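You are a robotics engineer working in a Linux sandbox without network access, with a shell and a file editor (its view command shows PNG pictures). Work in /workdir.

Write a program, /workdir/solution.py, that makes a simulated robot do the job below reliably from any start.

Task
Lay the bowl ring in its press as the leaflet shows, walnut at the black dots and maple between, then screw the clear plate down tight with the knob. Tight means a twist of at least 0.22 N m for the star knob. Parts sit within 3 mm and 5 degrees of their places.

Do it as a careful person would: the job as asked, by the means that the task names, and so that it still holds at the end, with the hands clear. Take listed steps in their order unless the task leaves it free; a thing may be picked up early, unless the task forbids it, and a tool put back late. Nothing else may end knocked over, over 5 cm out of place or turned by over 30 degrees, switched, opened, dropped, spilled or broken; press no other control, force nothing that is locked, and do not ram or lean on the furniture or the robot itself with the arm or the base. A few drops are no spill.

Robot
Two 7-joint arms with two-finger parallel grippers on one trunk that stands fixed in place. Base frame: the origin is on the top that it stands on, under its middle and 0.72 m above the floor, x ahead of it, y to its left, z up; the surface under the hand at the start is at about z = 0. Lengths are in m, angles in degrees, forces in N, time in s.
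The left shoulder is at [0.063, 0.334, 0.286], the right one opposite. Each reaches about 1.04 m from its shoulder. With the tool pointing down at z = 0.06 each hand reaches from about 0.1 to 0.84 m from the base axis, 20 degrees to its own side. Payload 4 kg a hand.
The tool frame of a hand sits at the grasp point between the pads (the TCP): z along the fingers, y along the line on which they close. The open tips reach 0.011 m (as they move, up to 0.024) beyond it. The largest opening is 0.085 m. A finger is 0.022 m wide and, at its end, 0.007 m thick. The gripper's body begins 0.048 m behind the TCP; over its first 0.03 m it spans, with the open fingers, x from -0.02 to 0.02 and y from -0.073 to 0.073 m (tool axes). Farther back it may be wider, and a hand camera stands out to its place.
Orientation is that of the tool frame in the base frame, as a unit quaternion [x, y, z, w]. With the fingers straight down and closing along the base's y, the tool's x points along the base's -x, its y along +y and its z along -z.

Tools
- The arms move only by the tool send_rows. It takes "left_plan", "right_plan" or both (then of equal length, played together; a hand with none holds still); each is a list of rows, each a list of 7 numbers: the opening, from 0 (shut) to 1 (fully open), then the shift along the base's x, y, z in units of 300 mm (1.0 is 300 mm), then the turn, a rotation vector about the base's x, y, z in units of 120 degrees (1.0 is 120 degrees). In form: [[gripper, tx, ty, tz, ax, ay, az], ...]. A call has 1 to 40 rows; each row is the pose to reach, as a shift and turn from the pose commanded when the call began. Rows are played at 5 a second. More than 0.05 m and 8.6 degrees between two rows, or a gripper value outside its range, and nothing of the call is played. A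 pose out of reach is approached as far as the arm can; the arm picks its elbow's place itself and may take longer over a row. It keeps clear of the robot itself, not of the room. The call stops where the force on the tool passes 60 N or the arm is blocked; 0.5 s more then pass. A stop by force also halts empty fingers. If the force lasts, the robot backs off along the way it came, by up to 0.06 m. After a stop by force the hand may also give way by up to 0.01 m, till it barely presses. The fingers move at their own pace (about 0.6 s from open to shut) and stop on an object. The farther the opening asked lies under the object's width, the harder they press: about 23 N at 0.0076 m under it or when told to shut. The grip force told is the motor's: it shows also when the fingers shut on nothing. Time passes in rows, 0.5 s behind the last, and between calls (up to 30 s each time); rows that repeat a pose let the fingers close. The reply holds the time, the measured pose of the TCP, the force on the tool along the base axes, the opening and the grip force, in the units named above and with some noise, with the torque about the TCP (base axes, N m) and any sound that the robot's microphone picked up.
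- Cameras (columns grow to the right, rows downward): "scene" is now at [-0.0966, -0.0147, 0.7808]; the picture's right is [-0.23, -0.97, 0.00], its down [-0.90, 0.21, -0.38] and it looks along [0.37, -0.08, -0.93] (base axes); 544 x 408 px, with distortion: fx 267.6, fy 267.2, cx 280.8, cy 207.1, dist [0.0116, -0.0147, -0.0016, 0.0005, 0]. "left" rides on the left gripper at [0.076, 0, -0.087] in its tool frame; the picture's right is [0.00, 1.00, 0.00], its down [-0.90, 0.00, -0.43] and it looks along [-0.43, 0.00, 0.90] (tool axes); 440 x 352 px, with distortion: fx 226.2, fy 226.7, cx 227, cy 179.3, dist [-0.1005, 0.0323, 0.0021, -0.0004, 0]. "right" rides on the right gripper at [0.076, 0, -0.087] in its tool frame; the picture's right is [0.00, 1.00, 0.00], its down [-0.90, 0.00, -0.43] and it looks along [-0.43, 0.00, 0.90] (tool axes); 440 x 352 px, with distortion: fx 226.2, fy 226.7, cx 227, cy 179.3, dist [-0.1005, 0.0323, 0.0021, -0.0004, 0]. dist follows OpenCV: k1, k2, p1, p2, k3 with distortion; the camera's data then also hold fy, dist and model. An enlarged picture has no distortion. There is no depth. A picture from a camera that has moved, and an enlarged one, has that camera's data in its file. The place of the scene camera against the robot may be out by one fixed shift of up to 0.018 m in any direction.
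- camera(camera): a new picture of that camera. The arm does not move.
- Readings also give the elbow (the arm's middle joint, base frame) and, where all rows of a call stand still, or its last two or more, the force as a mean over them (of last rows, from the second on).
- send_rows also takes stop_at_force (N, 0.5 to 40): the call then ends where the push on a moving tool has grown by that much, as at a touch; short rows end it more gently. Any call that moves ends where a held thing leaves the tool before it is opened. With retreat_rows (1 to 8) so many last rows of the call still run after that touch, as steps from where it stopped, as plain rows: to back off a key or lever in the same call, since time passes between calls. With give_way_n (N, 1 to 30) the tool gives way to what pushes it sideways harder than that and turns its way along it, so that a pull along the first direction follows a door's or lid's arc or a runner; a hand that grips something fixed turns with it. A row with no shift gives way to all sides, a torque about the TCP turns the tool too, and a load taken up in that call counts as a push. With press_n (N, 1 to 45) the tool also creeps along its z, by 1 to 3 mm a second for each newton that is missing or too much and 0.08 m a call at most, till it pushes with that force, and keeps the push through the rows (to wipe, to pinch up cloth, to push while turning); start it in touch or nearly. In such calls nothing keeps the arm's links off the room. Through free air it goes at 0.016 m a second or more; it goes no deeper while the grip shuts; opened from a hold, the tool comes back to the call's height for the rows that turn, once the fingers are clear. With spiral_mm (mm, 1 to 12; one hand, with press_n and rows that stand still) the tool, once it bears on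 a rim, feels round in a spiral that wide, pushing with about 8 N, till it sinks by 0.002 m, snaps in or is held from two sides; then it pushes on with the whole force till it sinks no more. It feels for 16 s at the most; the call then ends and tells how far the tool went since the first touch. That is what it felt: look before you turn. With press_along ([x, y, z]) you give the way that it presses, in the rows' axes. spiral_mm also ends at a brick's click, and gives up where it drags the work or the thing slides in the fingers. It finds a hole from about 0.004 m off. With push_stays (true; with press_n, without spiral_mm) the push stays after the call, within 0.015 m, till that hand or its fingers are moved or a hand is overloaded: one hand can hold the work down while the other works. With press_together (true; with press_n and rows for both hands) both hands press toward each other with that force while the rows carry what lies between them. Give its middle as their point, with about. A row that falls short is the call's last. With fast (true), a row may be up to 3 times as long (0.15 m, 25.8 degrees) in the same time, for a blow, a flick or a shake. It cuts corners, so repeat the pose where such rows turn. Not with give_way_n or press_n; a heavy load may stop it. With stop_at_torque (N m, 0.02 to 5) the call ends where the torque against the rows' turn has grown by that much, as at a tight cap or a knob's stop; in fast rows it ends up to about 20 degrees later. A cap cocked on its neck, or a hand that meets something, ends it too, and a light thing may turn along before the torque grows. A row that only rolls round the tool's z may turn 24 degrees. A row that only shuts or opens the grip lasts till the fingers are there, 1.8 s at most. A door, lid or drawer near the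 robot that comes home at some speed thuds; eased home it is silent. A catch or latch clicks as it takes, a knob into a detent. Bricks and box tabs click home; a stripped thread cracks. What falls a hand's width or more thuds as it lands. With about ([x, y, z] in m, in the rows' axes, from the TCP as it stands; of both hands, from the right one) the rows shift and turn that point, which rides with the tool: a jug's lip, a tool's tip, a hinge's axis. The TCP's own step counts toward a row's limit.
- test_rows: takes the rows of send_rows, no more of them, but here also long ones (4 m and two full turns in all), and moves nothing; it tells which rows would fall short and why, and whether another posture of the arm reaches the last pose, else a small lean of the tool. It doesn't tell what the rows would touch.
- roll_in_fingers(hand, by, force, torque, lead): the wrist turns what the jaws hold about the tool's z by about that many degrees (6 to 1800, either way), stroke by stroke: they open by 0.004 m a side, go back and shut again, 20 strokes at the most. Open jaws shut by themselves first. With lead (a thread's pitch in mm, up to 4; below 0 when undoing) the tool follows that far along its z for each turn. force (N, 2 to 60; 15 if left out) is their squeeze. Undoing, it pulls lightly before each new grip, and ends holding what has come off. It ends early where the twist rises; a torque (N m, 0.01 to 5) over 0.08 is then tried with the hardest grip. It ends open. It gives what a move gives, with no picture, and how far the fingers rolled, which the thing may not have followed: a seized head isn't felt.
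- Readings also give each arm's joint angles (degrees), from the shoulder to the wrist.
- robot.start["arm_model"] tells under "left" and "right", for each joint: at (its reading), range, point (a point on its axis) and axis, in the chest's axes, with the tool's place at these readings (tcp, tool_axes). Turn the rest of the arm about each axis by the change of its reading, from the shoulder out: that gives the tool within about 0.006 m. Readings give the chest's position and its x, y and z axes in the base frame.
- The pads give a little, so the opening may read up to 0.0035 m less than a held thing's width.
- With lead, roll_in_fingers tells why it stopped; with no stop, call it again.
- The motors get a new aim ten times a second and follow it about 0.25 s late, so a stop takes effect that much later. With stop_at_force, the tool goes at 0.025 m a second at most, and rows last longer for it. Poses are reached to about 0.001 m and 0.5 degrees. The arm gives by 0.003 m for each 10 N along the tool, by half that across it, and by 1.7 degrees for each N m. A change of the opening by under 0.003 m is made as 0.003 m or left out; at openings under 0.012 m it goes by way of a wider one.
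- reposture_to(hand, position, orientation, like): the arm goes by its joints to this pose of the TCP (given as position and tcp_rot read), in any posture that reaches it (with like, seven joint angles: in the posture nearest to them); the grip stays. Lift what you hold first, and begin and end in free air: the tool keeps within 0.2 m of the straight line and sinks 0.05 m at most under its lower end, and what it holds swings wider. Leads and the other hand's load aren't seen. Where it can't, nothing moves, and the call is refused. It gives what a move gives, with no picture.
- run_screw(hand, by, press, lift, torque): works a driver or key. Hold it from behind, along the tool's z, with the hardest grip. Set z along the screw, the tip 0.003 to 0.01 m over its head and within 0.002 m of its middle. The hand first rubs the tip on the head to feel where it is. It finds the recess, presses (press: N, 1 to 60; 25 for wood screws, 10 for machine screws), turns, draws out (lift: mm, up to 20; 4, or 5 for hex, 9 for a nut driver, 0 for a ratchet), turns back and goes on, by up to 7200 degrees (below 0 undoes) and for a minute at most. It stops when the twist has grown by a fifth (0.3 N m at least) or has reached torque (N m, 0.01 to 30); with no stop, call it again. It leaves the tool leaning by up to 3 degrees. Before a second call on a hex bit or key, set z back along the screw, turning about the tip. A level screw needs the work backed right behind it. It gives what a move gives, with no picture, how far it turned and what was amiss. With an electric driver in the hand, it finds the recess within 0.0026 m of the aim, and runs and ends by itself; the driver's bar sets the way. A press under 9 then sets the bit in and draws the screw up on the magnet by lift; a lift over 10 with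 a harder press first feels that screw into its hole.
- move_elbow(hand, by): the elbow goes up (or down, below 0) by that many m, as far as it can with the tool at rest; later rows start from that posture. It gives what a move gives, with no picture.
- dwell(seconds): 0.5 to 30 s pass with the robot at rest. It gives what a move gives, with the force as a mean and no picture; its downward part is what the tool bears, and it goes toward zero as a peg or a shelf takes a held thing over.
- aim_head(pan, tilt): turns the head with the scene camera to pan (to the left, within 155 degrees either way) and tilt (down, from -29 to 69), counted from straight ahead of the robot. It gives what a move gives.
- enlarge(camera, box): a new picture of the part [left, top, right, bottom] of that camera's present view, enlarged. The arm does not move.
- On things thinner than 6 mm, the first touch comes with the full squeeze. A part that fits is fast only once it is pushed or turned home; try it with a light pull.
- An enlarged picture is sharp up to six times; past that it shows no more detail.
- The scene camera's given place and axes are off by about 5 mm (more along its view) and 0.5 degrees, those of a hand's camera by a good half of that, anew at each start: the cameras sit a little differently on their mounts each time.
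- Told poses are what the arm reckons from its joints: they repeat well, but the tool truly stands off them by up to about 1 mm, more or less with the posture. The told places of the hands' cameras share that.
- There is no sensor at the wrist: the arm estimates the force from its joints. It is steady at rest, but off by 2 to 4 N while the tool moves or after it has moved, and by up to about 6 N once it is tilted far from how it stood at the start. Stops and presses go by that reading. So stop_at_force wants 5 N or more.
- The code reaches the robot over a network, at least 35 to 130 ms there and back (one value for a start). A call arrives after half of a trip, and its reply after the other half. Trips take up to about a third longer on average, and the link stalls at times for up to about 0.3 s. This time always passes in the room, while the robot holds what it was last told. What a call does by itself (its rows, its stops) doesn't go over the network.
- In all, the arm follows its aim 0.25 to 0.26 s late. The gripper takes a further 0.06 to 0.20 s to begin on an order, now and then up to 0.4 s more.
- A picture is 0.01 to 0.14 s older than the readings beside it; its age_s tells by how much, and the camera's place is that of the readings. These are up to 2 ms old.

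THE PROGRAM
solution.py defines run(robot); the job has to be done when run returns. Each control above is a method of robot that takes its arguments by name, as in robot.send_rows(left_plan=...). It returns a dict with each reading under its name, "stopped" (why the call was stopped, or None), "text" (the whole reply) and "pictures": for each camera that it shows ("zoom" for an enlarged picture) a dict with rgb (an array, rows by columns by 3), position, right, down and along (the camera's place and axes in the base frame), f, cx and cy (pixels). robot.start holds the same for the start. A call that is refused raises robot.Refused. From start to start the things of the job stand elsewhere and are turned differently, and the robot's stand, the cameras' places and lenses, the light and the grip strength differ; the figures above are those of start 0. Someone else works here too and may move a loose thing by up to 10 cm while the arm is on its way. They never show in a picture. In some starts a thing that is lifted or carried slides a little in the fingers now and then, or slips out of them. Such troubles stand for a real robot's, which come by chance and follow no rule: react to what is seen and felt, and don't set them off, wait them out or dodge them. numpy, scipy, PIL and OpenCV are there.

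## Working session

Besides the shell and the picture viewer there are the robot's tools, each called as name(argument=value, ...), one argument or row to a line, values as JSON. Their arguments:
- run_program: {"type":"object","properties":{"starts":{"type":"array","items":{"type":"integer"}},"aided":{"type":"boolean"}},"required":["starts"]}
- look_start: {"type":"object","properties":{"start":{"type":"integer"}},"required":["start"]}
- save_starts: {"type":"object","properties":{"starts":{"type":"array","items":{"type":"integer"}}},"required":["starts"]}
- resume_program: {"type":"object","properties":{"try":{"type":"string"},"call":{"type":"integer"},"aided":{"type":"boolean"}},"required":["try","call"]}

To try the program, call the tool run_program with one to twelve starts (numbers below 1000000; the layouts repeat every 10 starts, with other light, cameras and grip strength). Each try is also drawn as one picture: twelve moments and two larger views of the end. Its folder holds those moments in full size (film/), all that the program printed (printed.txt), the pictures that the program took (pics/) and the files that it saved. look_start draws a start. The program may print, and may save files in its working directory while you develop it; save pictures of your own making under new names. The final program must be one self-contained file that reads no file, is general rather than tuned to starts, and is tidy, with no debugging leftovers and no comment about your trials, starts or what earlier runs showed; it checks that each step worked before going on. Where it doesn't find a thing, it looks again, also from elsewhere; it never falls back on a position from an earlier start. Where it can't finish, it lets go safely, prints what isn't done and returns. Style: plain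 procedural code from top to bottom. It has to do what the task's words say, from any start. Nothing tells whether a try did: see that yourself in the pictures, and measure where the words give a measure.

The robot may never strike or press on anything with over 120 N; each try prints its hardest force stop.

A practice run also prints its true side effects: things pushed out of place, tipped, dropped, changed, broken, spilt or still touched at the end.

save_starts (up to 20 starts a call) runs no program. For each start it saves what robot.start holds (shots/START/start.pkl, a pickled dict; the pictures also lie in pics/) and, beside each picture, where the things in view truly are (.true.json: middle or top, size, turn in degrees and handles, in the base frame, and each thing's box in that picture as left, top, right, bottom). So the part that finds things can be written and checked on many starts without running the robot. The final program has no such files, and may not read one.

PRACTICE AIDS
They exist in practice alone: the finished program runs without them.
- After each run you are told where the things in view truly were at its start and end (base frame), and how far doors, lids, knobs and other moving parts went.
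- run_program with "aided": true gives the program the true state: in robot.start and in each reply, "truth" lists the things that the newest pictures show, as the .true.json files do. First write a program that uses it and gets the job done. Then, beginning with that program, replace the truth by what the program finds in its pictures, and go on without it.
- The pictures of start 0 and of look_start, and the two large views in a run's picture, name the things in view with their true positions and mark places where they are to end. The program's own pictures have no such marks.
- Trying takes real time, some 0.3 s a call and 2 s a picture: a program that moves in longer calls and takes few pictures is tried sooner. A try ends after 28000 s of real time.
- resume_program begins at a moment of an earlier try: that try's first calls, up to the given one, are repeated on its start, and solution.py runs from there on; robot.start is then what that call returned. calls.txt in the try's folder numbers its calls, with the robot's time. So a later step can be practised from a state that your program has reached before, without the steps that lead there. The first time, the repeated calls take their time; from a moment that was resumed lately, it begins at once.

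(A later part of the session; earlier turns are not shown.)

```bash
cd /workdir && cat src/f_scan.py src/f_survey.py
```

```text
# ---------------------------------------------------------------- the press in three dimensions

def slot_pose(job, slot):
    heading = job.press_heading + 45 * slot
    return job.press + SLOT_CIRCLE * level(heading) + up(BOARD_TOP + 0.011), turn("Z", heading)


def covered(points, outline, pose, margin=0.0):
    """Which points lie over an upright convex outline, widened by a margin."""
    corners = np.array(outline)
    sides = np.roll(corners, -1, axis=0) - corners
    normals = sides[:, ::-1] * [1, -1] / np.linalg.norm(sides, axis=1, keepdims=True)
    local = ((points - pose[0]) @ pose[1])[..., :2]
    return np.all(local @ normals.T < np.sum(corners * normals, axis=1) + margin, axis=-1)


def known_heights(job, points):
    """How high the press, with what has been laid in it, stands over the points."""
    press, heights = press_pose(job), np.zeros(points.shape[:-1])
    for apothem, corners, height in ((BOARD_HALF, 4, BOARD_TOP), (0.078, 8, FENCE_TOP),
                                     (0.065, 8, BOARD_TOP), (0.0345, 8, 0.024)):
        outline = polygon(apothem / np.cos(np.pi / corners), corners, 180 / corners)
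        heights[covered(points, outline, press)] = height
    for slot in job.laid:
        heights[covered(points, shape_of("maple").outline, slot_pose(job, slot), 0.0005)] = RING_TOP
    if job.plate_on:
        heights[covered(points, polygon(shape_of("plate").radius, 16), press)] = PLATE_TOP
        heights[covered(points, shape_of("plate").outline, press)] = BOSS_TOP
    heights[covered(points, polygon(0.0045, 8), press)] = ROD_TOP
    return heights


def view_all_round(job, middle):
    """Pictures of a place from as many sides as the main hand can take them."""
    hand, pictures = job.main, []
    park(job, OTHER[hand])
    set_opening(job, hand, FULL_OPENING)
    postures = []
    for heading in range(0, 360, 60):
        point = middle + 0.02 * level(heading - 90)
        postures.append(posture_over(job, hand, point, 0.185, (0, 12), (heading, heading + 25)))
    postures = [q for q in postures if q is not None]
    postures.sort(key=lambda q: -q[6] * np.sign(job.reading[hand + "_joint angles"][6]))
    for q in postures:
        travel(job, hand, q)
        pictures.append(take_picture(job, hand, middle + up(0.03), SCAN_HALF))
    if len(pictures) < 3:
        raise Trouble("the press cannot be viewed from enough sides")
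    return pictures


def compare_views(pictures, middle):
    """For each millimetre cube over a place: how much its views disagree, and what they show."""
    grid = ground_grid(middle, SCAN_HALF, SCAN_HALF, 0.001)
    images = []
    for picture in pictures:
        image = cv2.GaussianBlur(tints_against_bench(picture), (0, 0), 1)
        grain = image[..., 2] - cv2.GaussianBlur(image[..., 2], (0, 0), 4)
        images.append(np.dstack([image, 0.2 * np.tanh(grain / 0.05)]))
    discord, colours, red_share = [], [], []
    for height in np.arange(0, SCAN_HEIGHT, 0.001):
        views = np.array([sample(image, project(picture, grid + up(height)))
                          for image, picture in zip(images, pictures)])
        ranked, count = np.sort(views, axis=0), np.isfinite(views).sum(0, keepdims=True)
        median = (np.take_along_axis(ranked, (count - 1) // 2, 0)
                  + np.take_along_axis(ranked, count // 2, 0))[0] / 2
        misfit = np.abs(views - median) @ np.float32([1, 0, 0.3, 1])
        discord.append(np.fmin(misfit, 0.15).mean(0))
        colours.append(np.nan_to_num(median[..., :3]).astype(np.float16))
        red_share.append(np.float32(redness(views) > RED).sum(0) / np.maximum(count[0, ..., 0], 3))
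    return SimpleNamespace(grid=grid, discord=np.array(discord), colours=np.array(colours),
                           red_share=np.array(red_share), views=list(zip(images, pictures)))


def slot_content(job, scan, slot):
    """The wood of the segment that sits fully down in a slot, or None.

    The views of what is in the slot show the same grain only at the height of its top.
    """
    core = scan.grid[covered(scan.grid, shape_of("maple").outline, slot_pose(job, slot), -0.003)]
    heights = np.arange(0.01, 0.07, 0.001)
    views = np.array([sample(image, project(picture, core + heights[:, None, None] * up(1)))
                      for image, picture in scan.views])
    grain = np.nan_to_num(views[..., 3])
    grain /= np.linalg.norm(grain, axis=2, keepdims=True) + 1e-9
    accord = (np.sum(grain.sum(0) ** 2, axis=1) / len(views) - 1) / (len(views) - 1)
    top = accord.argmax()
    tint = np.nanmedian(views[:, top, :, :3], axis=(0, 1))
    print("   slot", slot, heights[top].round(3), accord[top].round(2), tint.round(2))  #DEV
    return wood_of(tint) if abs(heights[top] - RING_TOP) < 0.0025 and accord[top] > 0.2 else None


def surface_of(kind):
    """Points about 3 mm apart on a part's surface, and their normals times their areas."""
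    shape = shape_of(kind)
    flat = ground_grid(np.zeros(3), 0.03, 0.03, 0.003).reshape(-1, 3)
    flat = flat[covered(flat, shape.outline, (np.zeros(3), np.eye(3)))]
    patches = [(point + up(side * shape.half), up(side * 0.003 ** 2))
               for point in flat for side in (1, -1)]
    rim = prism(shape.outline, 0)
    for start, end in zip(rim, np.roll(rim, -1, axis=0)):
        pieces = 1 + int(np.linalg.norm(end - start) / 0.004)
        for k, share in product(range(pieces), (-0.8, -0.4, 0, 0.4, 0.8)):
            patches.append((start + (k + 0.5) / pieces * (end - start) + up(share * shape.half),
                            np.cross(end - start, up(0.4 * shape.half)) / pieces))
    return np.array(patches).transpose(1, 0, 2)


def stray_evidence(job, scan, kind, known):
    """For each cube over the known heights, how much speaks for the surface of a stray part.

    The knob is red in all views. Other parts are where the views agree better than on the press.
    """
    if kind == "knob":
        gain = np.maximum(0.3 * (scan.red_share - 0.85), -0.03)
    else:
        unexplained = gaussian_filter(np.take_along_axis(scan.discord, known[None], 0)[0], 2)
        gain = cv2.morphologyEx(unexplained, cv2.MORPH_OPEN, disc(13)) - scan.discord
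        gain[(glow(scan.colours) < WARM) | (redness(scan.colours) > RED)] = -0.03
    ignored = beyond_leaflet(job, scan.grid)
    for column in (*SHOULDER.values(), np.zeros(3)):
        ignored |= apart(scan.grid, column) < 0.06
    ignored |= sum(apart(scan.grid, place) < 0.035 for place in job.missed) > 2
    gain[:, ignored] = -0.03
    gain[np.arange(len(gain))[:, None, None] < known + 5] = -0.03
    return gain


def find_stray(job, scan, kind):
    """A part posed to explain where the views contradict the press as it is known, or None.

    Random poses are bred: the best are kept and nudged, less in each round.
    """
    known = (known_heights(job, scan.grid) * 1000).round().astype(int)
    gain = stray_evidence(job, scan, kind, known)
    points, areas = surface_of(kind)
    farthest = BOARD_HALF + shape_of(kind).radius / 2
    rough = gaussian_filter(gain, (1.5, 3, 3))
    seeds = job.random.choice(np.argwhere(rough >= np.percentile(rough, 99.8)), 6000)
    positions = scan.grid[seeds[:, 1], seeds[:, 2]]
    positions[:, 2] = 0.001 * seeds[:, 0] - shape_of(kind).half
    axes = Rotation.from_quat(job.random.normal(size=(len(seeds), 4))).as_matrix()
    for blur, spreads in ((2, (6, 5, 4, 4, 3, 3)), (1, (3, 2, 2, 1.5, 1.5, 1, 1, 0.7, 0.7, 0.5))):
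        volume = gaussian_filter(gain, blur)
        for spread in spreads:
            cells = positions[:, None] + points @ axes.transpose(0, 2, 1) - scan.grid[0, 0]
            x, y, z = (1000 * cells).round().astype(int).transpose(2, 0, 1)
            x, y = np.clip([x, y], 0, len(known) - 1)
            facing = 1e6 * np.maximum(axes[:, 2] @ areas.T, 0)
            scores = np.sum(volume[np.clip(z, 0, len(gain) - 1), x, y] * facing, axis=1)
            scores -= 0.1 * np.clip(known[x, y] - z - 1, 0, 5).sum(1)
            scores -= 100 * (np.abs(positions - job.press)[:, :2].max(1) > farthest)
            best = np.argsort(-scores)[:150]
            nudges = job.random.normal(0, 0.001 * spread, (1500, 6))
            nudges[:150] = 0
            positions = np.tile(positions[best], (10, 1)) + 0.6 * nudges[:, :3]
            axes = (Rotation.from_rotvec(nudges[:, 3:] / 0.025).as_matrix()
                    @ np.tile(axes[best], (10, 1, 1)))
    print("stray", kind, positions[0].round(3), axes[0][:, 2].round(2), round(scores.max(), 1))  #DEV
    if scores.max() < 0:
        return None
    if kind in WOODS:
        top = (z[best[0]].clip(0, len(gain) - 1), x[best[0]], y[best[0]])
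        kind = wood_of(np.median(scan.colours[top][facing[best[0]] > 1].astype(float), axis=0))
    right_way_up = axes[0] @ turn("X", 180 * (axes[0][2, 2] < 0))
    return SimpleNamespace(kind=kind, position=positions[0], axes=right_way_up, clutter=NO_POINTS)


# ---------------------------------------------------------------- getting to know the bench

def begin(robot):
    """The state that the steps share."""
    job = SimpleNamespace(robot=robot, random=np.random.default_rng(0))
    # The robot: its readings, what each hand was last told, what is held, and the cameras.
    job.reading, job.aim, job.opening = dict(robot.start), {}, {}
    job.held, job.load = None, NO_BALLS
    job.lens = dict(robot.start["pictures"])
    job.mount_error = {camera: np.zeros(6) for camera in job.lens}
    # The bench: where it is bare, the loose parts seen on it, and where taking one has failed.
    job.bench, job.bare = ground_grid(np.array([0.25, 0, 0]), 0.3, 0.6, BENCH_CELL), False
    job.seen, job.doubtful, job.missed, job.failed_grasps = [], [], [], []
    # The press: what is done, and whether it has to be inspected.
    job.press_heading, job.laid = None, set()
    job.plate_on = job.knob_on = job.tight = job.in_doubt = job.plate_astray = False
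    for hand in SIDE:
        job.aim[hand] = position, axes = tool_pose(job, hand)
        job.opening[hand] = FULL_OPENING
        lens = job.lens[hand]
        job.lens[hand] = dict(lens, position=(lens["position"] - position) @ axes,
                              **{key: lens[key] @ axes for key in ("right", "down", "along")})
    return job


def survey(job):
    """Find the wall, the leaflet and the press, and choose the hand that works at the press."""
    for pan, tilt in ((None, None), (0, 62), (25, 62), (-25, 62), (0, 50)):
        if pan is not None:
            call(job, "aim_head", pan=pan, tilt=tilt)
            job.lens["scene"] = take_picture(job, "scene")
        job.wall, job.leaflet = find_room(job.lens["scene"])
        job.press = find_press(job.lens["scene"])
        if job.wall and job.leaflet and job.press is not None:
            job.main = "right" if job.press[1] > 0 else "left"
            return
    raise Trouble("the press and its leaflet are not in sight")


def dot_places(x, y, heading):
    return np.array([[x, y, FENCE_TOP] + DOT_CIRCLE * level(heading + 90 * k) for k in range(4)])


def calibrate(job):
    """View the dots from several sides to learn the press's pose and how the main camera sits."""
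    hand, views = job.main, []
    park(job, OTHER[hand])
    postures = []
    for closing in range(0, 360, 30):
        axes = tool_axes(level(closing))
        q = best_posture(job, hand, job.press + up(0.17) - 0.01 * axes[:, 0], axes)[0]
        if q is not None:
            postures.append(q)
    postures.sort(key=lambda q: -q[6] * np.sign(job.reading[hand + "_joint angles"][6]))
    for first in (1, 0, 2):
        for q in postures[first::3]:
            travel(job, hand, q)
            picture = take_picture(job, hand, job.press + up(FENCE_TOP), 0.12)
            dots = find_dots(picture, job.press)
            if dots is not None:
                views.append((picture, dots))
        if len(views) >= 3:
            break
    else:
        raise Trouble("the dots of the press are not in sight")

    def misfit(unknown):
        places = dot_places(*unknown[:3])
        errors = [unknown[3:6] / 0.006, unknown[6:] / 0.01]
        for picture, dots in views:
            nearest = np.linalg.norm(dots[:, None] - places, axis=2).argmin(1)
            errors.append(project(remounted(picture, unknown[3:]), places[nearest])
                          - project(picture, dots))
        return np.concatenate(errors, axis=None)

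    dots = views[0][1]
    guess = [*dots.mean(0)[:2], wrap(heading_of(dots[0] - dots[2]), 90), *np.zeros(6)]
    found = least_squares(misfit, guess, x_scale="jac", loss="soft_l1").x
    print("calibrated", len(views), found.round(5).tolist(), np.abs(misfit(found)).max().round(2))  #DEV
    shift = np.array([*found[:2], 0]) - job.press
    job.press, job.press_heading = job.press + shift, found[2]
    job.mount_error[hand] = found[3:]
    job.mount_error["scene"][:3] = [shift @ job.lens["scene"][key]
                                    for key in ("right", "down", "along")]
    job.wall.middle, job.leaflet.middle = job.wall.middle + shift, job.leaflet.middle + shift


def scan_bench(job, camera):
    """Spot the loose parts in a whole picture, and note where the blue top shows bare."""
    picture = take_picture(job, camera)
    if camera == "scene":
        view = sample(tints_against_bench(picture), project(picture, job.bench))
        job.bare |= (view[..., 0] < 0.17) & (view[..., 2] > -0.9)
    return spot_parts(job, picture)


def look_at(job, camera, near):
    """The parts that a close picture shows around a place, the nearest first."""
    picture, parts = take_picture(job, camera, near, 0.09), []
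    for spot in spot_parts(job, picture):
        part = locate_part(job, picture, spot) if apart(spot.position, near) < 0.035 else None
        print("   look", camera, spot.kind, spot.position[:2].round(3), part and (part.kind, part.position.round(4), round(heading_of(part.axes[:, 0]) - 90, 1), part.axes[2].round(2), round(part.fit, 2), part.others))  #DEV
        if part and part.fit > 0.45:
            parts.append(part)
    return sorted(parts, key=lambda part: apart(part.position, near))


def viewpoints(job):
    """Bring one camera after another to bear on the bench, and name it each time."""
    for hand in SIDE:
        park(job, hand)
    yield "scene"
    side = -SIDE[job.main]
    for height in (0.24, 0.16):
        for x, y in ((0.2, 0.52), (0.2, 0.3), (-0.05, 0.5), (0.42, 0.45), (0.0, 0.13), (0.35, 0.1),
                     (0.2, -0.1), (0.0, -0.13), (0.4, -0.25), (0.2, -0.45)):
            for hand in (OTHER[job.main], job.main):
                q = posture_over(job, hand, np.array([x, y * side, 0]), height)
                if q is not None:
                    park(job, OTHER[hand])
                    set_opening(job, hand, FULL_OPENING)
                    travel(job, hand, q)
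                    yield hand
                    break


def remember(job, part):
    job.seen = [old for old in job.seen if apart(old.position, part.position) > 0.02] + [part]


def find_part(job, kind):
    """A loose part of a kind: one seen earlier on, else the first that a search turns up.

    The scene camera is not believed about places where nothing could be taken before.
    """
    search = viewpoints(job)
    while not any(part.kind == kind for part in job.seen):
        camera = next(search, None)
        if camera is None:
            job.seen, job.doubtful, job.in_doubt = [], [], True
            raise Trouble(f"no loose {kind} is in sight")
        for spot in scan_bench(job, camera):
            known = [old.position for old in job.seen] + (job.doubtful if camera == "scene" else [])
            if all(apart(place, spot.position) > 0.015 for place in known):
                for part in look_at(job, camera, spot.position):
                    remember(job, part)
    distances = [apart(part.position, job.press) if part.kind == kind else np.inf
                 for part in job.seen]
    return job.seen.pop(int(np.argmin(distances)))
```

```bash
cd /workdir && cat src/g_fetch.py src/h_lay.py
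```

```text
# ---------------------------------------------------------------- fetching a part

def grips_of(part):
    """Directions along which the jaws can close, the widths met, and how poor each grip is."""
    x, y, z = part.axes.T
    if part.kind in WOODS:
        grips = [(x, 0.028, 0), (y, 0.052, 3), (z, 0.022, 0)]
    else:
        width = KNOB_WIDTH if part.kind == "knob" else 0.036
        step = 60 if part.kind == "knob" and not is_level(part) else 15
        grips = [(part.axes @ level(a), width, 0) for a in range(0, 180, step)]
    return [(sign * closing, width, flaw) for closing, width, flaw in grips for sign in (1, -1)
            if abs(closing[2]) < 0.65]


def fit_grasp(job, grasp):
    """Work out the tool's pose, shifted or raised to keep the fingers clear, and its drawback.

    Fingers that are to lean in the press grip higher up, to pass the fence and the neighbours.
    From end to end a segment is taken by its corners, as the slanted faces would slip away.
    """
    part, closing, width = grasp.part, grasp.closing, grasp.width
    axes, aside = tool_axes(closing, grasp.pitch), np.cross(closing, up(1))
    slant = axes[:, 2] * [1, 1, 0] * grasp.direct
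    by_corners = part.kind in WOODS and abs(closing @ part.axes[:, 1]) > 0.9
    reach = 0.012 if part.kind in WOODS and not by_corners else 0.005
    shifts = np.array(list(product(np.linspace(-reach, reach, 5), (-0.0045, 0, 0.0045))))
    positions = (part.position - (FINGER_TIP - shape_of(part.kind).depth) * axes[:, 2]
                 + 0.006 * slant + up(0.008 * np.linalg.norm(slant))
                 + 0.013 * by_corners * part.axes[:, 0] + shifts @ np.array([aside, closing]))
    fingers = np.array([[x, side * (width / 2 + FINGER_PLAY + out), FINGER_TIP - back]
                        for x in np.linspace(-0.011, 0.011, 5) for side in (1, -1)
                        for out, back in ((0, 0), (0.004, 0), (0.008, 0), (0.013, 0.014),
                                          (0.02, 0.03))])
    fingers = positions[:, None] + fingers @ axes.T
    rises = np.maximum(known_heights(job, fingers) + 0.0015 - fingers[..., 2], 0).max(1)
    if part.kind == "plate":
        rises = np.maximum(rises, 0.011 * np.linalg.norm(np.cross(axes[:, 2], part.axes[:, 2])))
    offsets = np.abs((part.clutter - part.position) @ np.c_[aside, closing] - shifts[:, None])
    in_the_way = np.all(np.abs(offsets - [0, width / 2 + 0.01]) < [0.012, 0.006], axis=2)
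    crowding = in_the_way.sum(1) * CLUTTER_CELL ** 2 / (0.024 * 0.012)
    drawbacks = 800 * rises + 8 * np.sqrt(crowding) + np.abs(shifts) @ [200, 300]
    best = drawbacks.argmin()
    grasp.tool, grasp.drawback = (positions[best] + up(rises[best]), axes), drawbacks[best]
    grasp.direct &= rises[best] < 0.002 and shifts[best, 0] == 0


def lies_plainly(job, part):
    """Whether a part stands upright on the bench, and not on the edge of the press."""
    foot = placed(shape_of(part.kind).foot, (part.position, part.axes))
    return is_level(part) and foot[:, 2].min() < 0.002 and not covered(
        foot, polygon(np.sqrt(2) * BOARD_HALF, 4, 45), press_pose(job), -0.003).any()


def seating_pose(job, slot, part, tool):
    """The tool's pose when a segment that it holds like that sits in a slot."""
    place, seated = slot_pose(job, slot)
    change = seated @ part.axes.T
    return place + change @ (tool[0] - part.position), change @ tool[1]


def posture_over_slot(job, slot, position, axes):
    """The best posture from which the tool can come down on the fence and into a slot."""
    beside = position + OVER_FENCE * slot_pose(job, slot)[1][:, 0]
    return best_posture(job, job.main, [beside * [1, 1, 0] + up(HOVER), beside], axes)


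def least_lean(job, slot):
    """How far the hand has to lean along the ring to get past the robot's own body to a slot."""
    place, seated = slot_pose(job, slot)
    for lean, sign, side in product(PITCHES, (1, -1), (1, -1)):
        axes = tool_axes(sign * seated[:, 0], side * lean)
        if posture_over_slot(job, slot, place - FINGER_TIP * axes[:, 2], axes)[0] is not None:
            return lean
    raise Trouble("a place in the press is out of reach")


def rightings(grasp):
    """Turns that level a held part as far as the tool can lean, the fullest first.

    Each comes with the tilt that it leaves.
    """
    top, tool = grasp.part.axes[:, 2], grasp.tool[1]
    options = []
    for top in (top, -top) if grasp.part.kind in WOODS else (top,):
        tilt = np.degrees(np.arccos(np.clip(top[2], -1, 1)))
        hinge = np.cross(top, up(1)) if abs(top[2]) < 0.99 else -tool[:, 1]
        for left in np.arange(0, tilt + 1, 5):
            change = Rotation.from_rotvec((tilt - left) * hinge / np.linalg.norm(hinge), True)
            camera_side, _, fingers = change.apply(tool.T)
            if fingers[2] < -level(56)[0] and camera_side[2] > -level(49)[1]:
                options.append((left, change.as_matrix()))
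    options.sort(key=lambda option: option[0])
    return options[:2] + options[4::4]


def plan_grasp(job, part, slot=None):
    """The cheapest grasp of a part. A direct one lets the main hand take it to its place."""
    best, lean = SimpleNamespace(cost=np.inf), 0 if slot is None else least_lean(job, slot)
    for pitch, hand, (closing, width, flaw) in product(
            sorted({*PITCHES, -lean}, key=abs), (job.main, OTHER[job.main]), grips_of(part)):
        cost = abs(pitch) / 10 + flaw + 6 * abs(closing[2]) + 0.5 * job.random.random()
        if cost + 7 * (hand != job.main) >= best.cost:
            continue
        direct = hand == job.main and abs(pitch) == lean and not flaw and lies_plainly(job, part)
        grasp = SimpleNamespace(part=part, hand=hand, closing=closing, width=width, pitch=pitch,
                                direct=direct)
        fit_grasp(job, grasp)
        (position, axes), end = grasp.tool, None
        if grasp.direct and slot is not None:
            end, strain = posture_over_slot(job, slot, *seating_pose(job, slot, part, grasp.tool))
            grasp.direct = end is not None
            cost += strain if grasp.direct else 0
        cost += grasp.drawback + (6 + lean / 4) * (not grasp.direct) + (hand != job.main)
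        cost += 5 * sum(apart(position, old) < 0.02 and np.trace(axes.T @ old_axes) > 2.85
                        for old, old_axes in job.failed_grasps)
        if not is_level(part):
            cost += max(0, min((left for left, _ in rightings(grasp)), default=180) - 35) / 3
        if cost >= best.cost or grasp.drawback > 25:
            continue
        hover = position + (max(0.07, HOVER - position[2]) / axes[2, 2]) * axes[:, 2]
        grasp.posture, strain = best_posture(job, hand, [hover, position], axes)
        grasp.cost = cost + strain
        if end is not None and grasp.posture is not None:
            grasp.cost += np.abs(end - grasp.posture).max() / 150
        best = min(best, grasp, key=lambda option: option.cost)
    if np.isinf(best.cost):
        job.doubtful.append(part.position)
        raise Trouble(f"the {part.kind} lies out of reach")
    print("grasp", part.kind, best.hand, best.pitch, best.closing.round(2), best.width, best.direct, round(best.drawback, 1), round(best.cost, 1))  #DEV
    return best


def holds(job):
    hand = job.held.hand
    return job.reading[hand + "_grip_force"] > 8 and job.reading[hand + "_width"] > SHUT + 0.003


def look_again(job, grasp):
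    """From over a part, see exactly how it lies, and fit the grasp to that."""
    old = grasp.part
    parts = look_at(job, grasp.hand, old.position)
    for part in parts:
        remember(job, part)
    if not parts:
        job.doubtful.append(old.position)
        raise Trouble(f"the {old.kind} is no longer there")
    part = parts[0]
    closings = [closing for closing, width, _ in grips_of(part) if width == grasp.width]
    closing = max(closings, key=lambda closing: closing @ grasp.closing, default=np.zeros(3))
    if (part.kind != old.kind or closing @ grasp.closing < 0.8
            or abs(part.axes[:, 2] @ old.axes[:, 2]) < 0.9 or is_level(part) != is_level(old)):
        raise Trouble(f"the {old.kind} lies differently now")
    bearable = grasp.drawback + 3
    grasp.part, grasp.closing = part, closing
    grasp.direct &= lies_plainly(job, part)
    fit_grasp(job, grasp)
    if grasp.drawback > bearable:
        raise Trouble(f"the {old.kind} needs another grip")
    job.seen = [other for other in job.seen if other is not part]


def comes_free(job):
    """Pull lightly at the held part; gives whether it rises."""
    hand = job.held.hand
    before = job.reading[hand + "_position"][2]
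    move(job, hand, job.aim[hand][0] + up(0.012), rest=2, stop_at_force=14)
    return job.reading[hand + "_position"][2] > before + 0.004


def lift(job):
    """Raise the held part clear of the press. One that is stuck is left where it is."""
    hand, part, (position, _) = job.held.hand, job.held.part, job.held.tool
    foot = placed(shape_of(part.kind).foot, (part.position, part.axes))
    height = max(HOVER, CARRY + position[2] - foot[:, 2].min())
    if job.aim[hand][0][2] < height - 0.012 and not comes_free(job):
        job.knob_on |= part.kind == "knob" and job.plate_on
        let_go(job)
        raise Trouble(f"the {part.kind} is stuck")
    move(job, hand, job.aim[hand][0] + up(max(0, height - job.aim[hand][0][2])))
    if not holds(job):
        raise Trouble(f"the {part.kind} did not come along")


def take(job, grasp, look=True):
    """Go over a part, grip it and lift it."""
    hand = grasp.hand
    job.failed_grasps.append(grasp.tool)
    park(job, OTHER[hand])
    set_opening(job, hand, grasp.width + 2 * FINGER_PLAY)
    travel(job, hand, grasp.posture)
    if look:
        look_again(job, grasp)
    part, (position, axes) = grasp.part, grasp.tool
    move(job, hand, position - (0.026 if look else 0.05) * axes[:, 2], axes)
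    if move(job, hand, position, stop_at_force=8)["stopped"]:
        grasp.direct &= np.linalg.norm(position - job.aim[hand][0]) < 0.002
        move(job, hand, job.aim[hand][0] - 0.001 * axes[:, 2])
    job.held, grasp.tool = grasp, job.aim[hand]
    position = grasp.tool[0]
    grasp.direct &= abs(set_opening(job, hand, SHUT) - grasp.width + 0.001) < 0.003
    if not holds(job):
        let_go(job)
        raise Trouble(f"the {part.kind} was not between the fingers")
    part.position = part.position - (part.position - position) @ axes[:, 1] * axes[:, 1]
    foot = placed(shape_of(part.kind).foot, (part.position, part.axes))
    job.load = np.c_[(foot - position) @ axes, np.full(len(foot), 0.01)]
    lift(job)
    job.failed_grasps.clear()


def back_off(job, hand):
    """Draw the fingers back along their length, then rise to a safe height."""
    position, axes = job.aim[hand]
    if position[2] < HOVER - 0.005:
        if axes[2, 2] > -0.995:
            position = position - 0.035 * axes[:, 2]
            move(job, hand, position)
        move(job, hand, position + up(max(0, HOVER - position[2])))


def let_go(job, gap=0.012):
    hand = job.held.hand
    job.held, job.load = None, NO_BALLS
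    set_opening(job, hand, min(job.reading[hand + "_width"] + gap, FULL_OPENING))
    back_off(job, hand)


def free_places(job, part):
    """Bare places on the bench that suit the main hand, the nearest to a part first."""
    spots, grid = scan_bench(job, "scene"), job.bench
    bare = job.bare & (np.abs(grid - job.press).max(2) > BOARD_HALF) & (grid[..., 0] > 0.05)
    for other in spots + job.seen:
        bare &= apart(grid, other.position) > shape_of(other.kind).radius
    bare = cv2.morphologyEx(np.uint8(bare), cv2.MORPH_CLOSE, disc(3))
    room = cv2.distanceTransform(np.pad(bare, 1), cv2.DIST_L2, 5)[1:-1, 1:-1] * BENCH_CELL
    reach = apart(grid, SHOULDER[job.main])
    good = (room > shape_of(part.kind).radius + 0.025) & (reach > 0.3) & (reach < 0.68)
    places = grid[::4, ::4][good[::4, ::4]]
    return places[np.argsort(np.linalg.norm(places - part.position, axis=1))]


def plan_set_down(job):
    """For a bare place: the arm's posture over it, the tool's position and the part there."""
    hand, part, (tool_position, tool) = job.held.hand, job.held.part, job.held.tool
    places = free_places(job, part)
    for _, righting in rightings(job.held):
        best = (np.inf,)
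        for place in places[:30].tolist() + places[30::4].tolist():
            distance = 10 * np.linalg.norm(place - part.position)
            if distance > best[0]:
                break
            for heading in range(0, 360, 40):
                change = turn("Z", heading) @ righting
                there = SimpleNamespace(kind=part.kind, axes=change @ part.axes, clutter=NO_POINTS)
                there.position = place + up(rest_height(part.kind, there.axes))
                position = there.position + change @ (tool_position - part.position)
                q, strain = best_posture(job, hand, [position + up(CARRY), position], change @ tool)
                cost = distance + strain + 0.5 * job.random.random()
                if cost < best[0]:
                    best = (cost, q, position, there)
        if np.isfinite(best[0]):
            return best[1:]
    raise Trouble(f"there is no room to put the {part.kind} down")


def set_aside(job):
    """Put the held part down where the main hand can take it well."""
    hand = job.held.hand
    q, position, part = plan_set_down(job)
    print("   set aside at", part.position.round(3), part.axes[2].round(2))  #DEV
    travel(job, hand, q)
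    move(job, hand, position + up(0.02))
    move(job, hand, position - up(0.008), stop_at_force=6)
    let_go(job, 0.012 if is_level(part) else 0.024)
    if is_level(part):
        remember(job, part)


def fetch(job, kind, slot=None):
    """Get a part of a kind into the main hand, held upright."""
    for _ in range(4):
        grasp = plan_grasp(job, find_part(job, kind), slot)
        take(job, grasp)
        if grasp.direct:
            return
        set_aside(job)
    raise Trouble(f"no good grip on the {kind} was found")


# ---------------------------------------------------------------- laying the ring

def lower(job, place, height):
    """Go down over a place till the held part bears on something; gives the tool's height."""
    move(job, job.main, place * [1, 1, 0] + up(height), stop_at_force=8)
    return job.reading[job.main + "_position"][2]


def wiggle(job, seated, size):
    """Press lightly and circle ever less widely, so that a segment slips off the chamfers."""
    position, axes = job.aim[job.main]
    angles = np.radians(np.arange(1, 21) * 45)[:, None]
    sizes = size * np.clip(np.linspace(1.8, 0, 20), 0, 1)[:, None]
    shifts = sizes * (np.sin(angles) * seated[:, 1] + 0.6 * np.cos(angles) * seated[:, 0])
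    play(job, job.main, shifts, np.zeros_like(shifts), press_n=8, press_along=[0, 0, -1])
    height = job.reading[job.main + "_position"][2]
    job.aim[job.main] = (position * [1, 1, 0] + up(height - 0.002), axes)
    return height


def lay_segment(job, slot):
    """Rest a segment on the fence, where the gap is wider, slide it inward and seat it."""
    kind, hand = WOODS[slot % 2], job.main
    fetch(job, kind, slot)
    seated = slot_pose(job, slot)[1]
    seat, axes = seating_pose(job, slot, job.held.part, job.held.tool)
    beside = seat + OVER_FENCE * seated[:, 0]
    travel(job, hand, posture_over_slot(job, slot, seat, axes)[0])
    move(job, hand, beside + up(0.033), axes)
    on_fence = lower(job, beside, seat[2] + 0.001)
    print("   fence", round(on_fence - seat[2], 4))  #DEV
    if not 0.003 < on_fence - seat[2] < 0.017:
        raise Trouble(f"the {kind} did not come down on the fence")
    move(job, hand, seat * [1, 1, 0] + up(on_fence + 0.001))
    lower(job, seat, on_fence - 0.012)
    for size in (0.0015, 0.003):
        depth = on_fence - wiggle(job, seated, size)
        print("   depth", round(depth, 4))  #DEV
        if depth > FENCE_TOP - BOARD_TOP - 0.002:
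            break
    else:
        raise Trouble(f"the {kind} did not go into its place")
    move(job, hand, job.aim[hand][0] + up(0.002))
    let_go(job, 0.006)
    job.laid.add(slot)


def inspect_press(job):
    """See what sits right in the press, and take off a part that lies astray on it."""
    scan = compare_views(view_all_round(job, job.press), job.press)
    stray = find_stray(job, scan, "plate") if job.plate_astray else None
    job.plate_astray = stray is not None
    if stray is None and not job.plate_on:
        job.laid = {slot for slot in range(8) if slot_content(job, scan, slot) == WOODS[slot % 2]}
    if stray is None and (job.plate_on or len(job.laid) < 8):
        stray = find_stray(job, scan, "knob" if job.plate_on else "maple")
    if job.plate_astray and apart(stray.position, job.press) < 0.004:
        travel(job, job.main, over_rod(job, HOVER))
        if is_down(job, "plate"):
            stray, job.plate_on, job.plate_astray = None, True, False
    job.in_doubt = stray is not None
    if job.in_doubt:
        job.missed.append(stray.position)
        take(job, plan_grasp(job, stray), look=False)
        job.missed.clear()
        set_aside(job)
        raise Trouble(f"the {stray.kind} lay astray on the press")
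```

```bash
cd /workdir && cat src/i_clamp.py src/j_main.py src/dev.py src/x11.py src/x12.py
```

```text
# ---------------------------------------------------------------- plate and knob

def over_rod(job, height):
    """A posture over the rod from which the wrist can turn far in the sense that tightens."""
    postures = [best_posture(job, job.main, job.press + up(height), tool_axes(level(heading)))[0]
                for heading in range(0, 360, 20)]
    return min((q for q in postures if q is not None), default=None,
               key=lambda q: abs(SIDE[job.main] * q[6] + 135))


def gap_under(job, kind):
    """How far the plate or the knob is above its seat, seen from over the rod; None if unseen."""
    under = RING_TOP if kind == "plate" else BOSS_TOP
    seat = job.press + up(under + rest_height(kind, np.eye(3)))
    picture = take_picture(job, job.main, seat, 0.045)
    slides = [job.aim[job.main][1][:, 1], up(1)]
    fits = [fit_edges(picture, kind, (seat + up(gap), turn("Z", heading)), slides, up(1), 0.004)
            for gap in (0, 0.006) for heading in range(0, shape_of(kind).period, 15)]
    pose, fit = max(fits, key=lambda option: option[1])
    print("   gap", kind, (pose[0] - seat).round(4), round(heading_of(pose[1][:, 0]), 1), round(fit, 2))  #DEV
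    return pose[0][2] - seat[2] if fit > 0.42 and apart(pose[0], seat) < 0.003 else None


def is_down(job, kind):
    gap = gap_under(job, kind)
    return gap is not None and gap < 0.003


def twist_about_rod(job, angle, step, **options):
    """Turn the tool where it is, in the sense that tightens."""
    twists = np.arange(step, angle + step, step)[:, None] * up(-1)
    return play(job, job.main, np.zeros_like(twists), twists, **options)


def lay_plate(job):
    """Thread the plate on the rod, boss up, and lower it onto the ring."""
    hand = job.main
    fetch(job, "plate")
    hang = job.held.tool[0][2]
    travel(job, hand, posture_over(job, hand, job.press, hang + CARRY, [0]))
    move(job, hand, job.press + up(hang + ROD_TOP + 0.012))
    height = lower(job, job.press, hang + RING_TOP - 0.004)
    if height > hang + ROD_TOP - 0.008:
        move(job, hand, job.aim[hand][0], rest=3, press_n=10, spiral_mm=4)
        height = lower(job, tool_pose(job, hand)[0], hang + RING_TOP - 0.004)
    print("   plate at", round(height - hang - RING_TOP, 4))  #DEV
    if height > hang + RING_TOP + 0.012:
        raise Trouble("the plate did not go down the rod")
    let_go(job)
    move(job, hand, job.press + up(HOVER))
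    job.plate_on = is_down(job, "plate")
    if not job.plate_on:
        job.in_doubt = job.plate_astray = True
        raise Trouble("the plate does not lie flat on the ring")


def start_knob(job):
    """Press the knob on the rod and turn it till a light pull no longer takes it off."""
    hand = job.main
    fetch(job, "knob")
    hang = job.held.tool[0][2]
    travel(job, hand, over_rod(job, hang + CARRY))
    height = lower(job, job.press, hang + ROD_TOP - 0.004)
    print("   knob at", round(height - hang - ROD_TOP, 4))  #DEV
    if height > hang + ROD_TOP + 0.012:
        raise Trouble("the knob did not come down on the rod")
    twist_about_rod(job, 280, 14, press_n=7)
    if comes_free(job):
        raise Trouble("the knob did not take the thread")
    job.knob_on = True
    let_go(job)


def straddle_knob(job):
    """Bring the open fingers down round the knob on the rod."""
    hand = job.main
    set_opening(job, hand, KNOB_WIDTH + 0.02)
    travel(job, hand, over_rod(job, HOVER))
    gap = gap_under(job, "knob")
    if gap is None:
        job.knob_on, job.in_doubt = False, True
        raise Trouble("the knob is not on the rod")
    star = job.press + up(BOSS_TOP + gap + rest_height("knob", np.eye(3)))
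    if move(job, hand, star + up(FINGER_TIP - shape_of("knob").depth), stop_at_force=10)["stopped"]:
        raise Trouble("the fingers did not get round the knob")


def withstands_twist(job):
    """Turn the knob on, a little at a time; gives whether it comes to resist hard enough."""
    key = job.main + "_wrist_torque"
    idle = twist_about_rod(job, 12, 4)[key][2]
    set_opening(job, job.main, SHUT)
    try:
        for _ in range(12):
            twist = twist_about_rod(job, 4, 2)[key][2] - idle
            print("   twist", round(twist, 2))  #DEV
            if twist > TIGHTEN_TO:
                return True
        return False
    finally:
        set_opening(job, job.main, KNOB_WIDTH + 0.02)


def tighten_knob(job):
    """Run the knob down, then check by the twist and by eye that it is tight on the plate."""
    hand = job.main
    straddle_knob(job)
    for _ in range(5):
        if command(job, hand, "roll_in_fingers", by=1800, force=15, torque=TIGHTEN_TO,
                   lead=THREAD_PITCH_MM)["stopped"]:
            break
    back_off(job, hand)
    straddle_knob(job)
    tight = any(withstands_twist(job) for _ in range(3))
    back_off(job, hand)
    job.tight = tight and is_down(job, "knob")
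    if not job.tight:
        raise Trouble("the knob is not tight on the plate")


# ---------------------------------------------------------------- the job

def next_step(job):
    """Do the first thing that is still to be done, in the order of the leaflet."""
    open_slots = [slot for slot in (0, 2, 4, 6, 1, 3, 5, 7) if slot not in job.laid]
    if job.press_heading is None:
        calibrate(job)
    elif job.in_doubt:
        inspect_press(job)
    elif open_slots:
        lay_segment(job, open_slots[0])
        job.in_doubt = len(open_slots) == 1
    elif not job.plate_on:
        lay_plate(job)
    elif not job.knob_on:
        start_knob(job)
    else:
        tighten_knob(job)


def note_mishap(job):
    """A part that was in the hand near the press may have ended up on it."""
    if job.held and apart(job.aim[job.held.hand][0], job.press) < 0.27:
        job.in_doubt = True
        job.plate_astray |= job.held.part.kind == "plate"


def free_hands(job):
    """Put down what is still held, and bring the hands up."""
    if job.held and holds(job):
        lift(job)
        set_aside(job)
    elif job.held:
        let_go(job)
    for hand in SIDE:
        back_off(job, hand)


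def work(job):
    """Go on, after mishaps too, till the knob is tight or one step has failed too often."""
    mishaps = Counter()
    while not job.tight:
        try:
            free_hands(job)
            next_step(job)
        except Trouble as trouble:
            print(f"Mishap: {trouble}.")
            progress = len(job.laid) + job.plate_on + job.knob_on
            mishaps[progress] += 1
            if mishaps[progress] == MISHAPS_PER_STEP:
                raise
            note_mishap(job)


def put_down_here(job):
    """Lower what is still held onto whatever lies below, and let go."""
    if job.held:
        hand = job.held.hand
        move(job, hand, job.aim[hand][0] * [1, 1, 0], stop_at_force=6)
        let_go(job)


def stand_clear(job):
    """Leave nothing in the hands and the arms out of the way, as far as that can be done."""
    for step, *arguments in ((free_hands,), (put_down_here,), (park, "left"), (park, "right")) * 2:
        try:
            step(job, *arguments)
        except Trouble as trouble:
            print(f"Mishap: {trouble}.")


def run(robot):
    job = begin(robot)
    try:
        survey(job)
    except Trouble as trouble:
        print(f"Nothing is done: {trouble}.")
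        return
    try:
        work(job)
        print("The ring is laid and the plate is screwed down tight.")
    except Trouble:
        steps = {f"{8 - len(job.laid)} segments are not laid": len(job.laid) == 8,
                 "the plate is not on": job.plate_on, "the knob is not tight": job.tight}
        print("Giving up:", "; ".join(text for text, done in steps.items() if not done) + ".")
    stand_clear(job)


import pickle, time
_run = run
class _Proxy:
    def __init__(s, robot):
        s._r = robot; s.start = robot.start; s.Refused = robot.Refused; s.log = [('start', {}, robot.start)]
    def __getattr__(s, name):
        def call(**kw):
            try:
                r = getattr(s._r, name)(**kw)
            except s._r.Refused as e:
                print('   REFUSED', name, e); raise
            s.log.append((name, kw, r))
            h = kw.get('hand') or ('left' if 'left_plan' in kw else 'right')
            if h + '_position' in r:
                extra = [l for l in r['text'].split('\n') if not l.startswith(('left_', 'right_', 'chest', 'head', 'time', 'left joints', 'right joints'))]
                if name == 'roll_in_fingers': extra.append(str(r[h + '_wrist_torque']))
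                print('   #%d %s %.1fs %s' % (len(s.log) - 1, name[:5], r['time_s'], h[0]), r[h + '_position'], r[h + '_ft_force'], r[h + '_width'], r[h + '_grip_force'], [int(a) for a in r[h + '_joint angles']], *extra)
            else:
                print('   #%d %s' % (len(s.log) - 1, name), r['text'][:200] if name == 'test_rows' else '')
            return r
        return call
def run(robot):
    p = _Proxy(robot); t = time.time()
    try:
        _run(p)
    finally:
        pickle.dump(p.log, open('log.pkl', 'wb')); print('real', round(time.time() - t))

def revive(robot, name, found=None):
    L = pickle.load(open(f'/workdir/runs/{name}/log.pkl', 'rb'))
    job = begin(SimpleNamespace(start=L[0][2])); survey(job); del L
    if found is None:
        line = [l for l in open(f'/workdir/runs/{name}/printed.txt') if l.startswith('calibrated')][0]
        found = eval(line[line.index('['):line.index(']') + 1])
    found = np.array(found); shift = np.array([*found[:2], 0]) - job.press
    job.press, job.press_heading = job.press + shift, found[2]
    job.mount_error[job.main] = found[3:]
    job.mount_error["scene"][:3] = [shift @ job.lens["scene"][key] for key in ("right", "down", "along")]
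    job.wall.middle, job.leaflet.middle = job.wall.middle + shift, job.leaflet.middle + shift
    job.robot = robot; job.reading.update(robot.start)
    for h in SIDE: job.aim[h] = tool_pose(job, h); job.opening[h] = min(0.085, job.reading[h + '_width'])
    return job

def truth(job, *names):
    out = {}
    for cam in ('scene', job.main):
        for t in job.robot._r.camera(camera=cam).get('truth') or []:
            if any(n in t['name'] for n in names):
                out[(t['name'], tuple(t['centre']))] = (t['name'], t['centre'], 'yaw', t['yaw'], 'tilt', t['tilt'], t['foot_top_z'])
    print('>> truth', *out.values())

def drop(job, point, rng, pitch=0):
    """carry the held part over a point, and lose it there"""
    hand = job.held.hand
    z = job.aim[hand][0][2]
    if point is not None:
        q = posture_over(job, hand, point * [1, 1, 0], z, [pitch], [rng.uniform(0, 360) + k for k in range(0, 360, 60)])
        travel(job, hand, q)
    tw = np.r_[rng.normal(0, 4, 2), 0]; sh = np.r_[rng.normal(0, 0.012, 2), 0]
    w = (job.reading[hand + '_width'] + 0.006) / 0.085; w0 = job.opening[hand] / 0.085
    rows = [[w, *(sh * k / 0.3), *(tw * k / 120)] for k in (0.5, 1, 1.5, 2)] + [[w0, *(sh * 2 / 0.3), *(tw * 2 / 120)]] * 4
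    r = job.robot.send_rows(**{hand + '_plan': rows}); job.reading.update(r); job.aim[hand] = tool_pose(job, hand)
    truth(job, job.held.part.kind)
    raise Trouble('INJECTED drop')

class Done(Exception): pass


def run(robot):
    job = revive(robot, '031_start9')
    job.laid = set(range(8)); job.plate_on = True
    rng = np.random.default_rng(1)
    plan = [None, 0.03, 0.06, 0.09]
    real_fetch = fetch
    def faulty(job, kind, slot=None):
        real_fetch(job, kind, slot)
        if not plan: raise Done
        r = plan.pop(0); print('>> DROP', r)
        drop(job, None if r is None else job.press + r * level(rng.uniform(0, 360)), rng)
    globals()['fetch'] = faulty
    real_aside = set_aside
    def aside(job):
        k = job.held.part.kind; real_aside(job); truth(job, k)
    globals()['set_aside'] = aside
    try: work(job)
    except Done: print('DONE')


def run(robot):
    job = revive(robot, '031_start9')
    job.laid = set(range(8)); job.plate_on = True
    rng = np.random.default_rng(2)
    plan = [50, 35, 55, 20]
    real_fetch = fetch
    def faulty(job, kind, slot=None):
        real_fetch(job, kind, slot)
        if not plan: raise Done
        r = plan.pop(0); print('>> DROP', r)
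        drop(job, np.array([0.27, -0.1, 0]) + rng.normal(0, 0.02, 3), rng, r)
    globals()['fetch'] = faulty
    globals()['note_mishap'] = lambda job: None
    real_aside = set_aside
    def aside(job):
        k = job.held.part.kind; real_aside(job); truth(job, k)
    globals()['set_aside'] = aside
    globals()['MISHAPS_PER_STEP'] = 20
    try: work(job)
    except Done: print('DONE')
```

```bash
cd /workdir && cat w/ed.py && cat w/t31.py && cat w/t25.py && cat w/pr.sh && ls runs
```

```text
def sub(f,a,b):
    f='/workdir/src/'+f
    s=open(f).read(); assert s.count(a)==1,(f,a,s.count(a)); open(f,'w').write(s.replace(a,b))
# t31.py base run [pattern]: redo the looks of a run with the present code
import sys,pickle,re,io,contextlib; sys.path.insert(0,'w')
import sol
from sol import *
base,run_=sys.argv[1:3]; pat=sys.argv[3] if len(sys.argv)>3 else 'knob'
L0=pickle.load(open(f'runs/{base}/log.pkl','rb'))
line=[l for l in open(f'runs/{base}/printed.txt') if l.startswith('calibrated')][0]; found=np.array(eval(line[line.index('['):line.index(']')+1]))
job=begin(SimpleNamespace(start=L0[0][2])); survey(job); del L0
shift=np.array([*found[:2],0])-job.press; job.press,job.press_heading=job.press+shift,found[2]
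job.mount_error[job.main]=found[3:]; job.mount_error["scene"][:3]=[shift@job.lens["scene"][k] for k in ("right","down","along")]
job.wall.middle,job.leaflet.middle=job.wall.middle+shift,job.leaflet.middle+shift
L=pickle.load(open(f'runs/{run_}/log.pkl','rb')); lines=open(f'runs/{run_}/printed.txt').read().split('\n')
for k,l in enumerate(lines):
    m=re.match(r'\s+look (\w+) (\w+) \[(.*?)\]',l)
    if m and re.search(pat,m[2]):
        j=k
        while 'enlarge' not in lines[j]: j-=1
        i=int(lines[j].split()[0][1:]); cam=m[1]; near=np.array([*map(float,m[3].split()),0.014])
        for e in L[:i+1]: job.reading.update({a:b for a,b in e[2].items() if a!='pictures'})
        pic=remounted(L[i][2]['pictures']['zoom'],job.mount_error[cam])
        if cam!='scene': pic['fingers']=finger_mask(job,cam,pic)
        sol.take_picture=lambda *a: pic
        o=io.StringIO()
        with contextlib.redirect_stdout(o): look_at(job,cam,near)
        f=lambda s: re.sub(r"np.float64|array|'knob', |[()\[\]]",'',s.split(']',1)[1])[:130]
        new=[x for x in o.getvalue().split('\n') if x and 'None' not in x]
        print(i,cam,'old',f(l)); print('          new',*[f(x) for x in new])
import sys,pickle,json,importlib; sys.path.insert(0,'w')
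import numpy as np
K={'walnut segment':'walnut','maple segment':'maple','press plate':'plate','star knob':'knob'}
for name in sys.argv[1:]:
    S=importlib.import_module(name); ok=miss=wrong=false=0; notes=[]
    for k in range(20):
        s=pickle.load(open(f'shots/{k}/start.pkl','rb')); job=S.begin(S.SimpleNamespace(start=s)); S.survey(job); job.press_heading=0
        alltr={tuple(t['centre']):t for kk in (k%10,k%10+10) for c in ('scene','left','right') for t in json.load(open(f'shots/{kk}/pics/000_{c}.true.json'))['things'] if t['name'] in K}
        for c in ('scene',):
            spots=S.spot_parts(job,s['pictures'][c]); used=set()
            for t in json.load(open(f'shots/{k}/pics/000_{c}.true.json'))['things']:
                if t['name'] not in K: continue
                d=[S.apart(sp.position,np.array(t['centre'])) for sp in spots]
                if d and min(d)<0.035:
                    sp=spots[int(np.argmin(d))]
                    if sp.kind==K[t['name']]: ok+=1
                    else: wrong+=1; notes.append((k,c,K[t['name']],sp.kind))
                else: miss+=1
            false+=sum(all(S.apart(sp.position,np.array(cc))>0.035 for cc in alltr) for sp in spots)
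    print(name,'ok',ok,'miss',miss,'wrong',wrong,'false',false,notes)
    L=pickle.load(open('runs/029_start10/log.pkl','rb')); job=S.begin(S.SimpleNamespace(start=L[0][2])); S.survey(job); job.press=np.array([0.2095,-0.1507,0]); job.press_heading=0
    p=L[324][2]['pictures']['zoom']
    for sp in S.spot_parts(job,p):
        q=S.locate_part(job,p,sp); print('   ',sp.kind,sp.position.round(3),q and (q.kind,q.position.round(4),round(q.fit,2)))
#!/bin/bash
# summary of a run's printout
grep -vE '^   #|^   (fence|first|look scene)' runs/$1/printed.txt | sed -E 's/np.float64//g; s/array//g; s/, \[\(.*$//' | cut -c1-170
002_start0
003_start5
004_start5
005_start3
006_start15
007_start0
008_start0
009_start5
010_start5
011_start7
012_start4
012_start7
013_start4
014_start4
015_start7
016_start7
017_start5
018_start5
019_start5
020_start5
021_start5
022_start5
023_start5
024_start0
024_start1
025_start2
025_start3
025_start6
025_start8
026_start3
027_start3
028_start13
029_start10
029_start12
029_start18
029_start23
030_start10
030_start12
030_start4
031_start17
031_start25
031_start9
032_start9
033_start9
034_start9
035_start9
```

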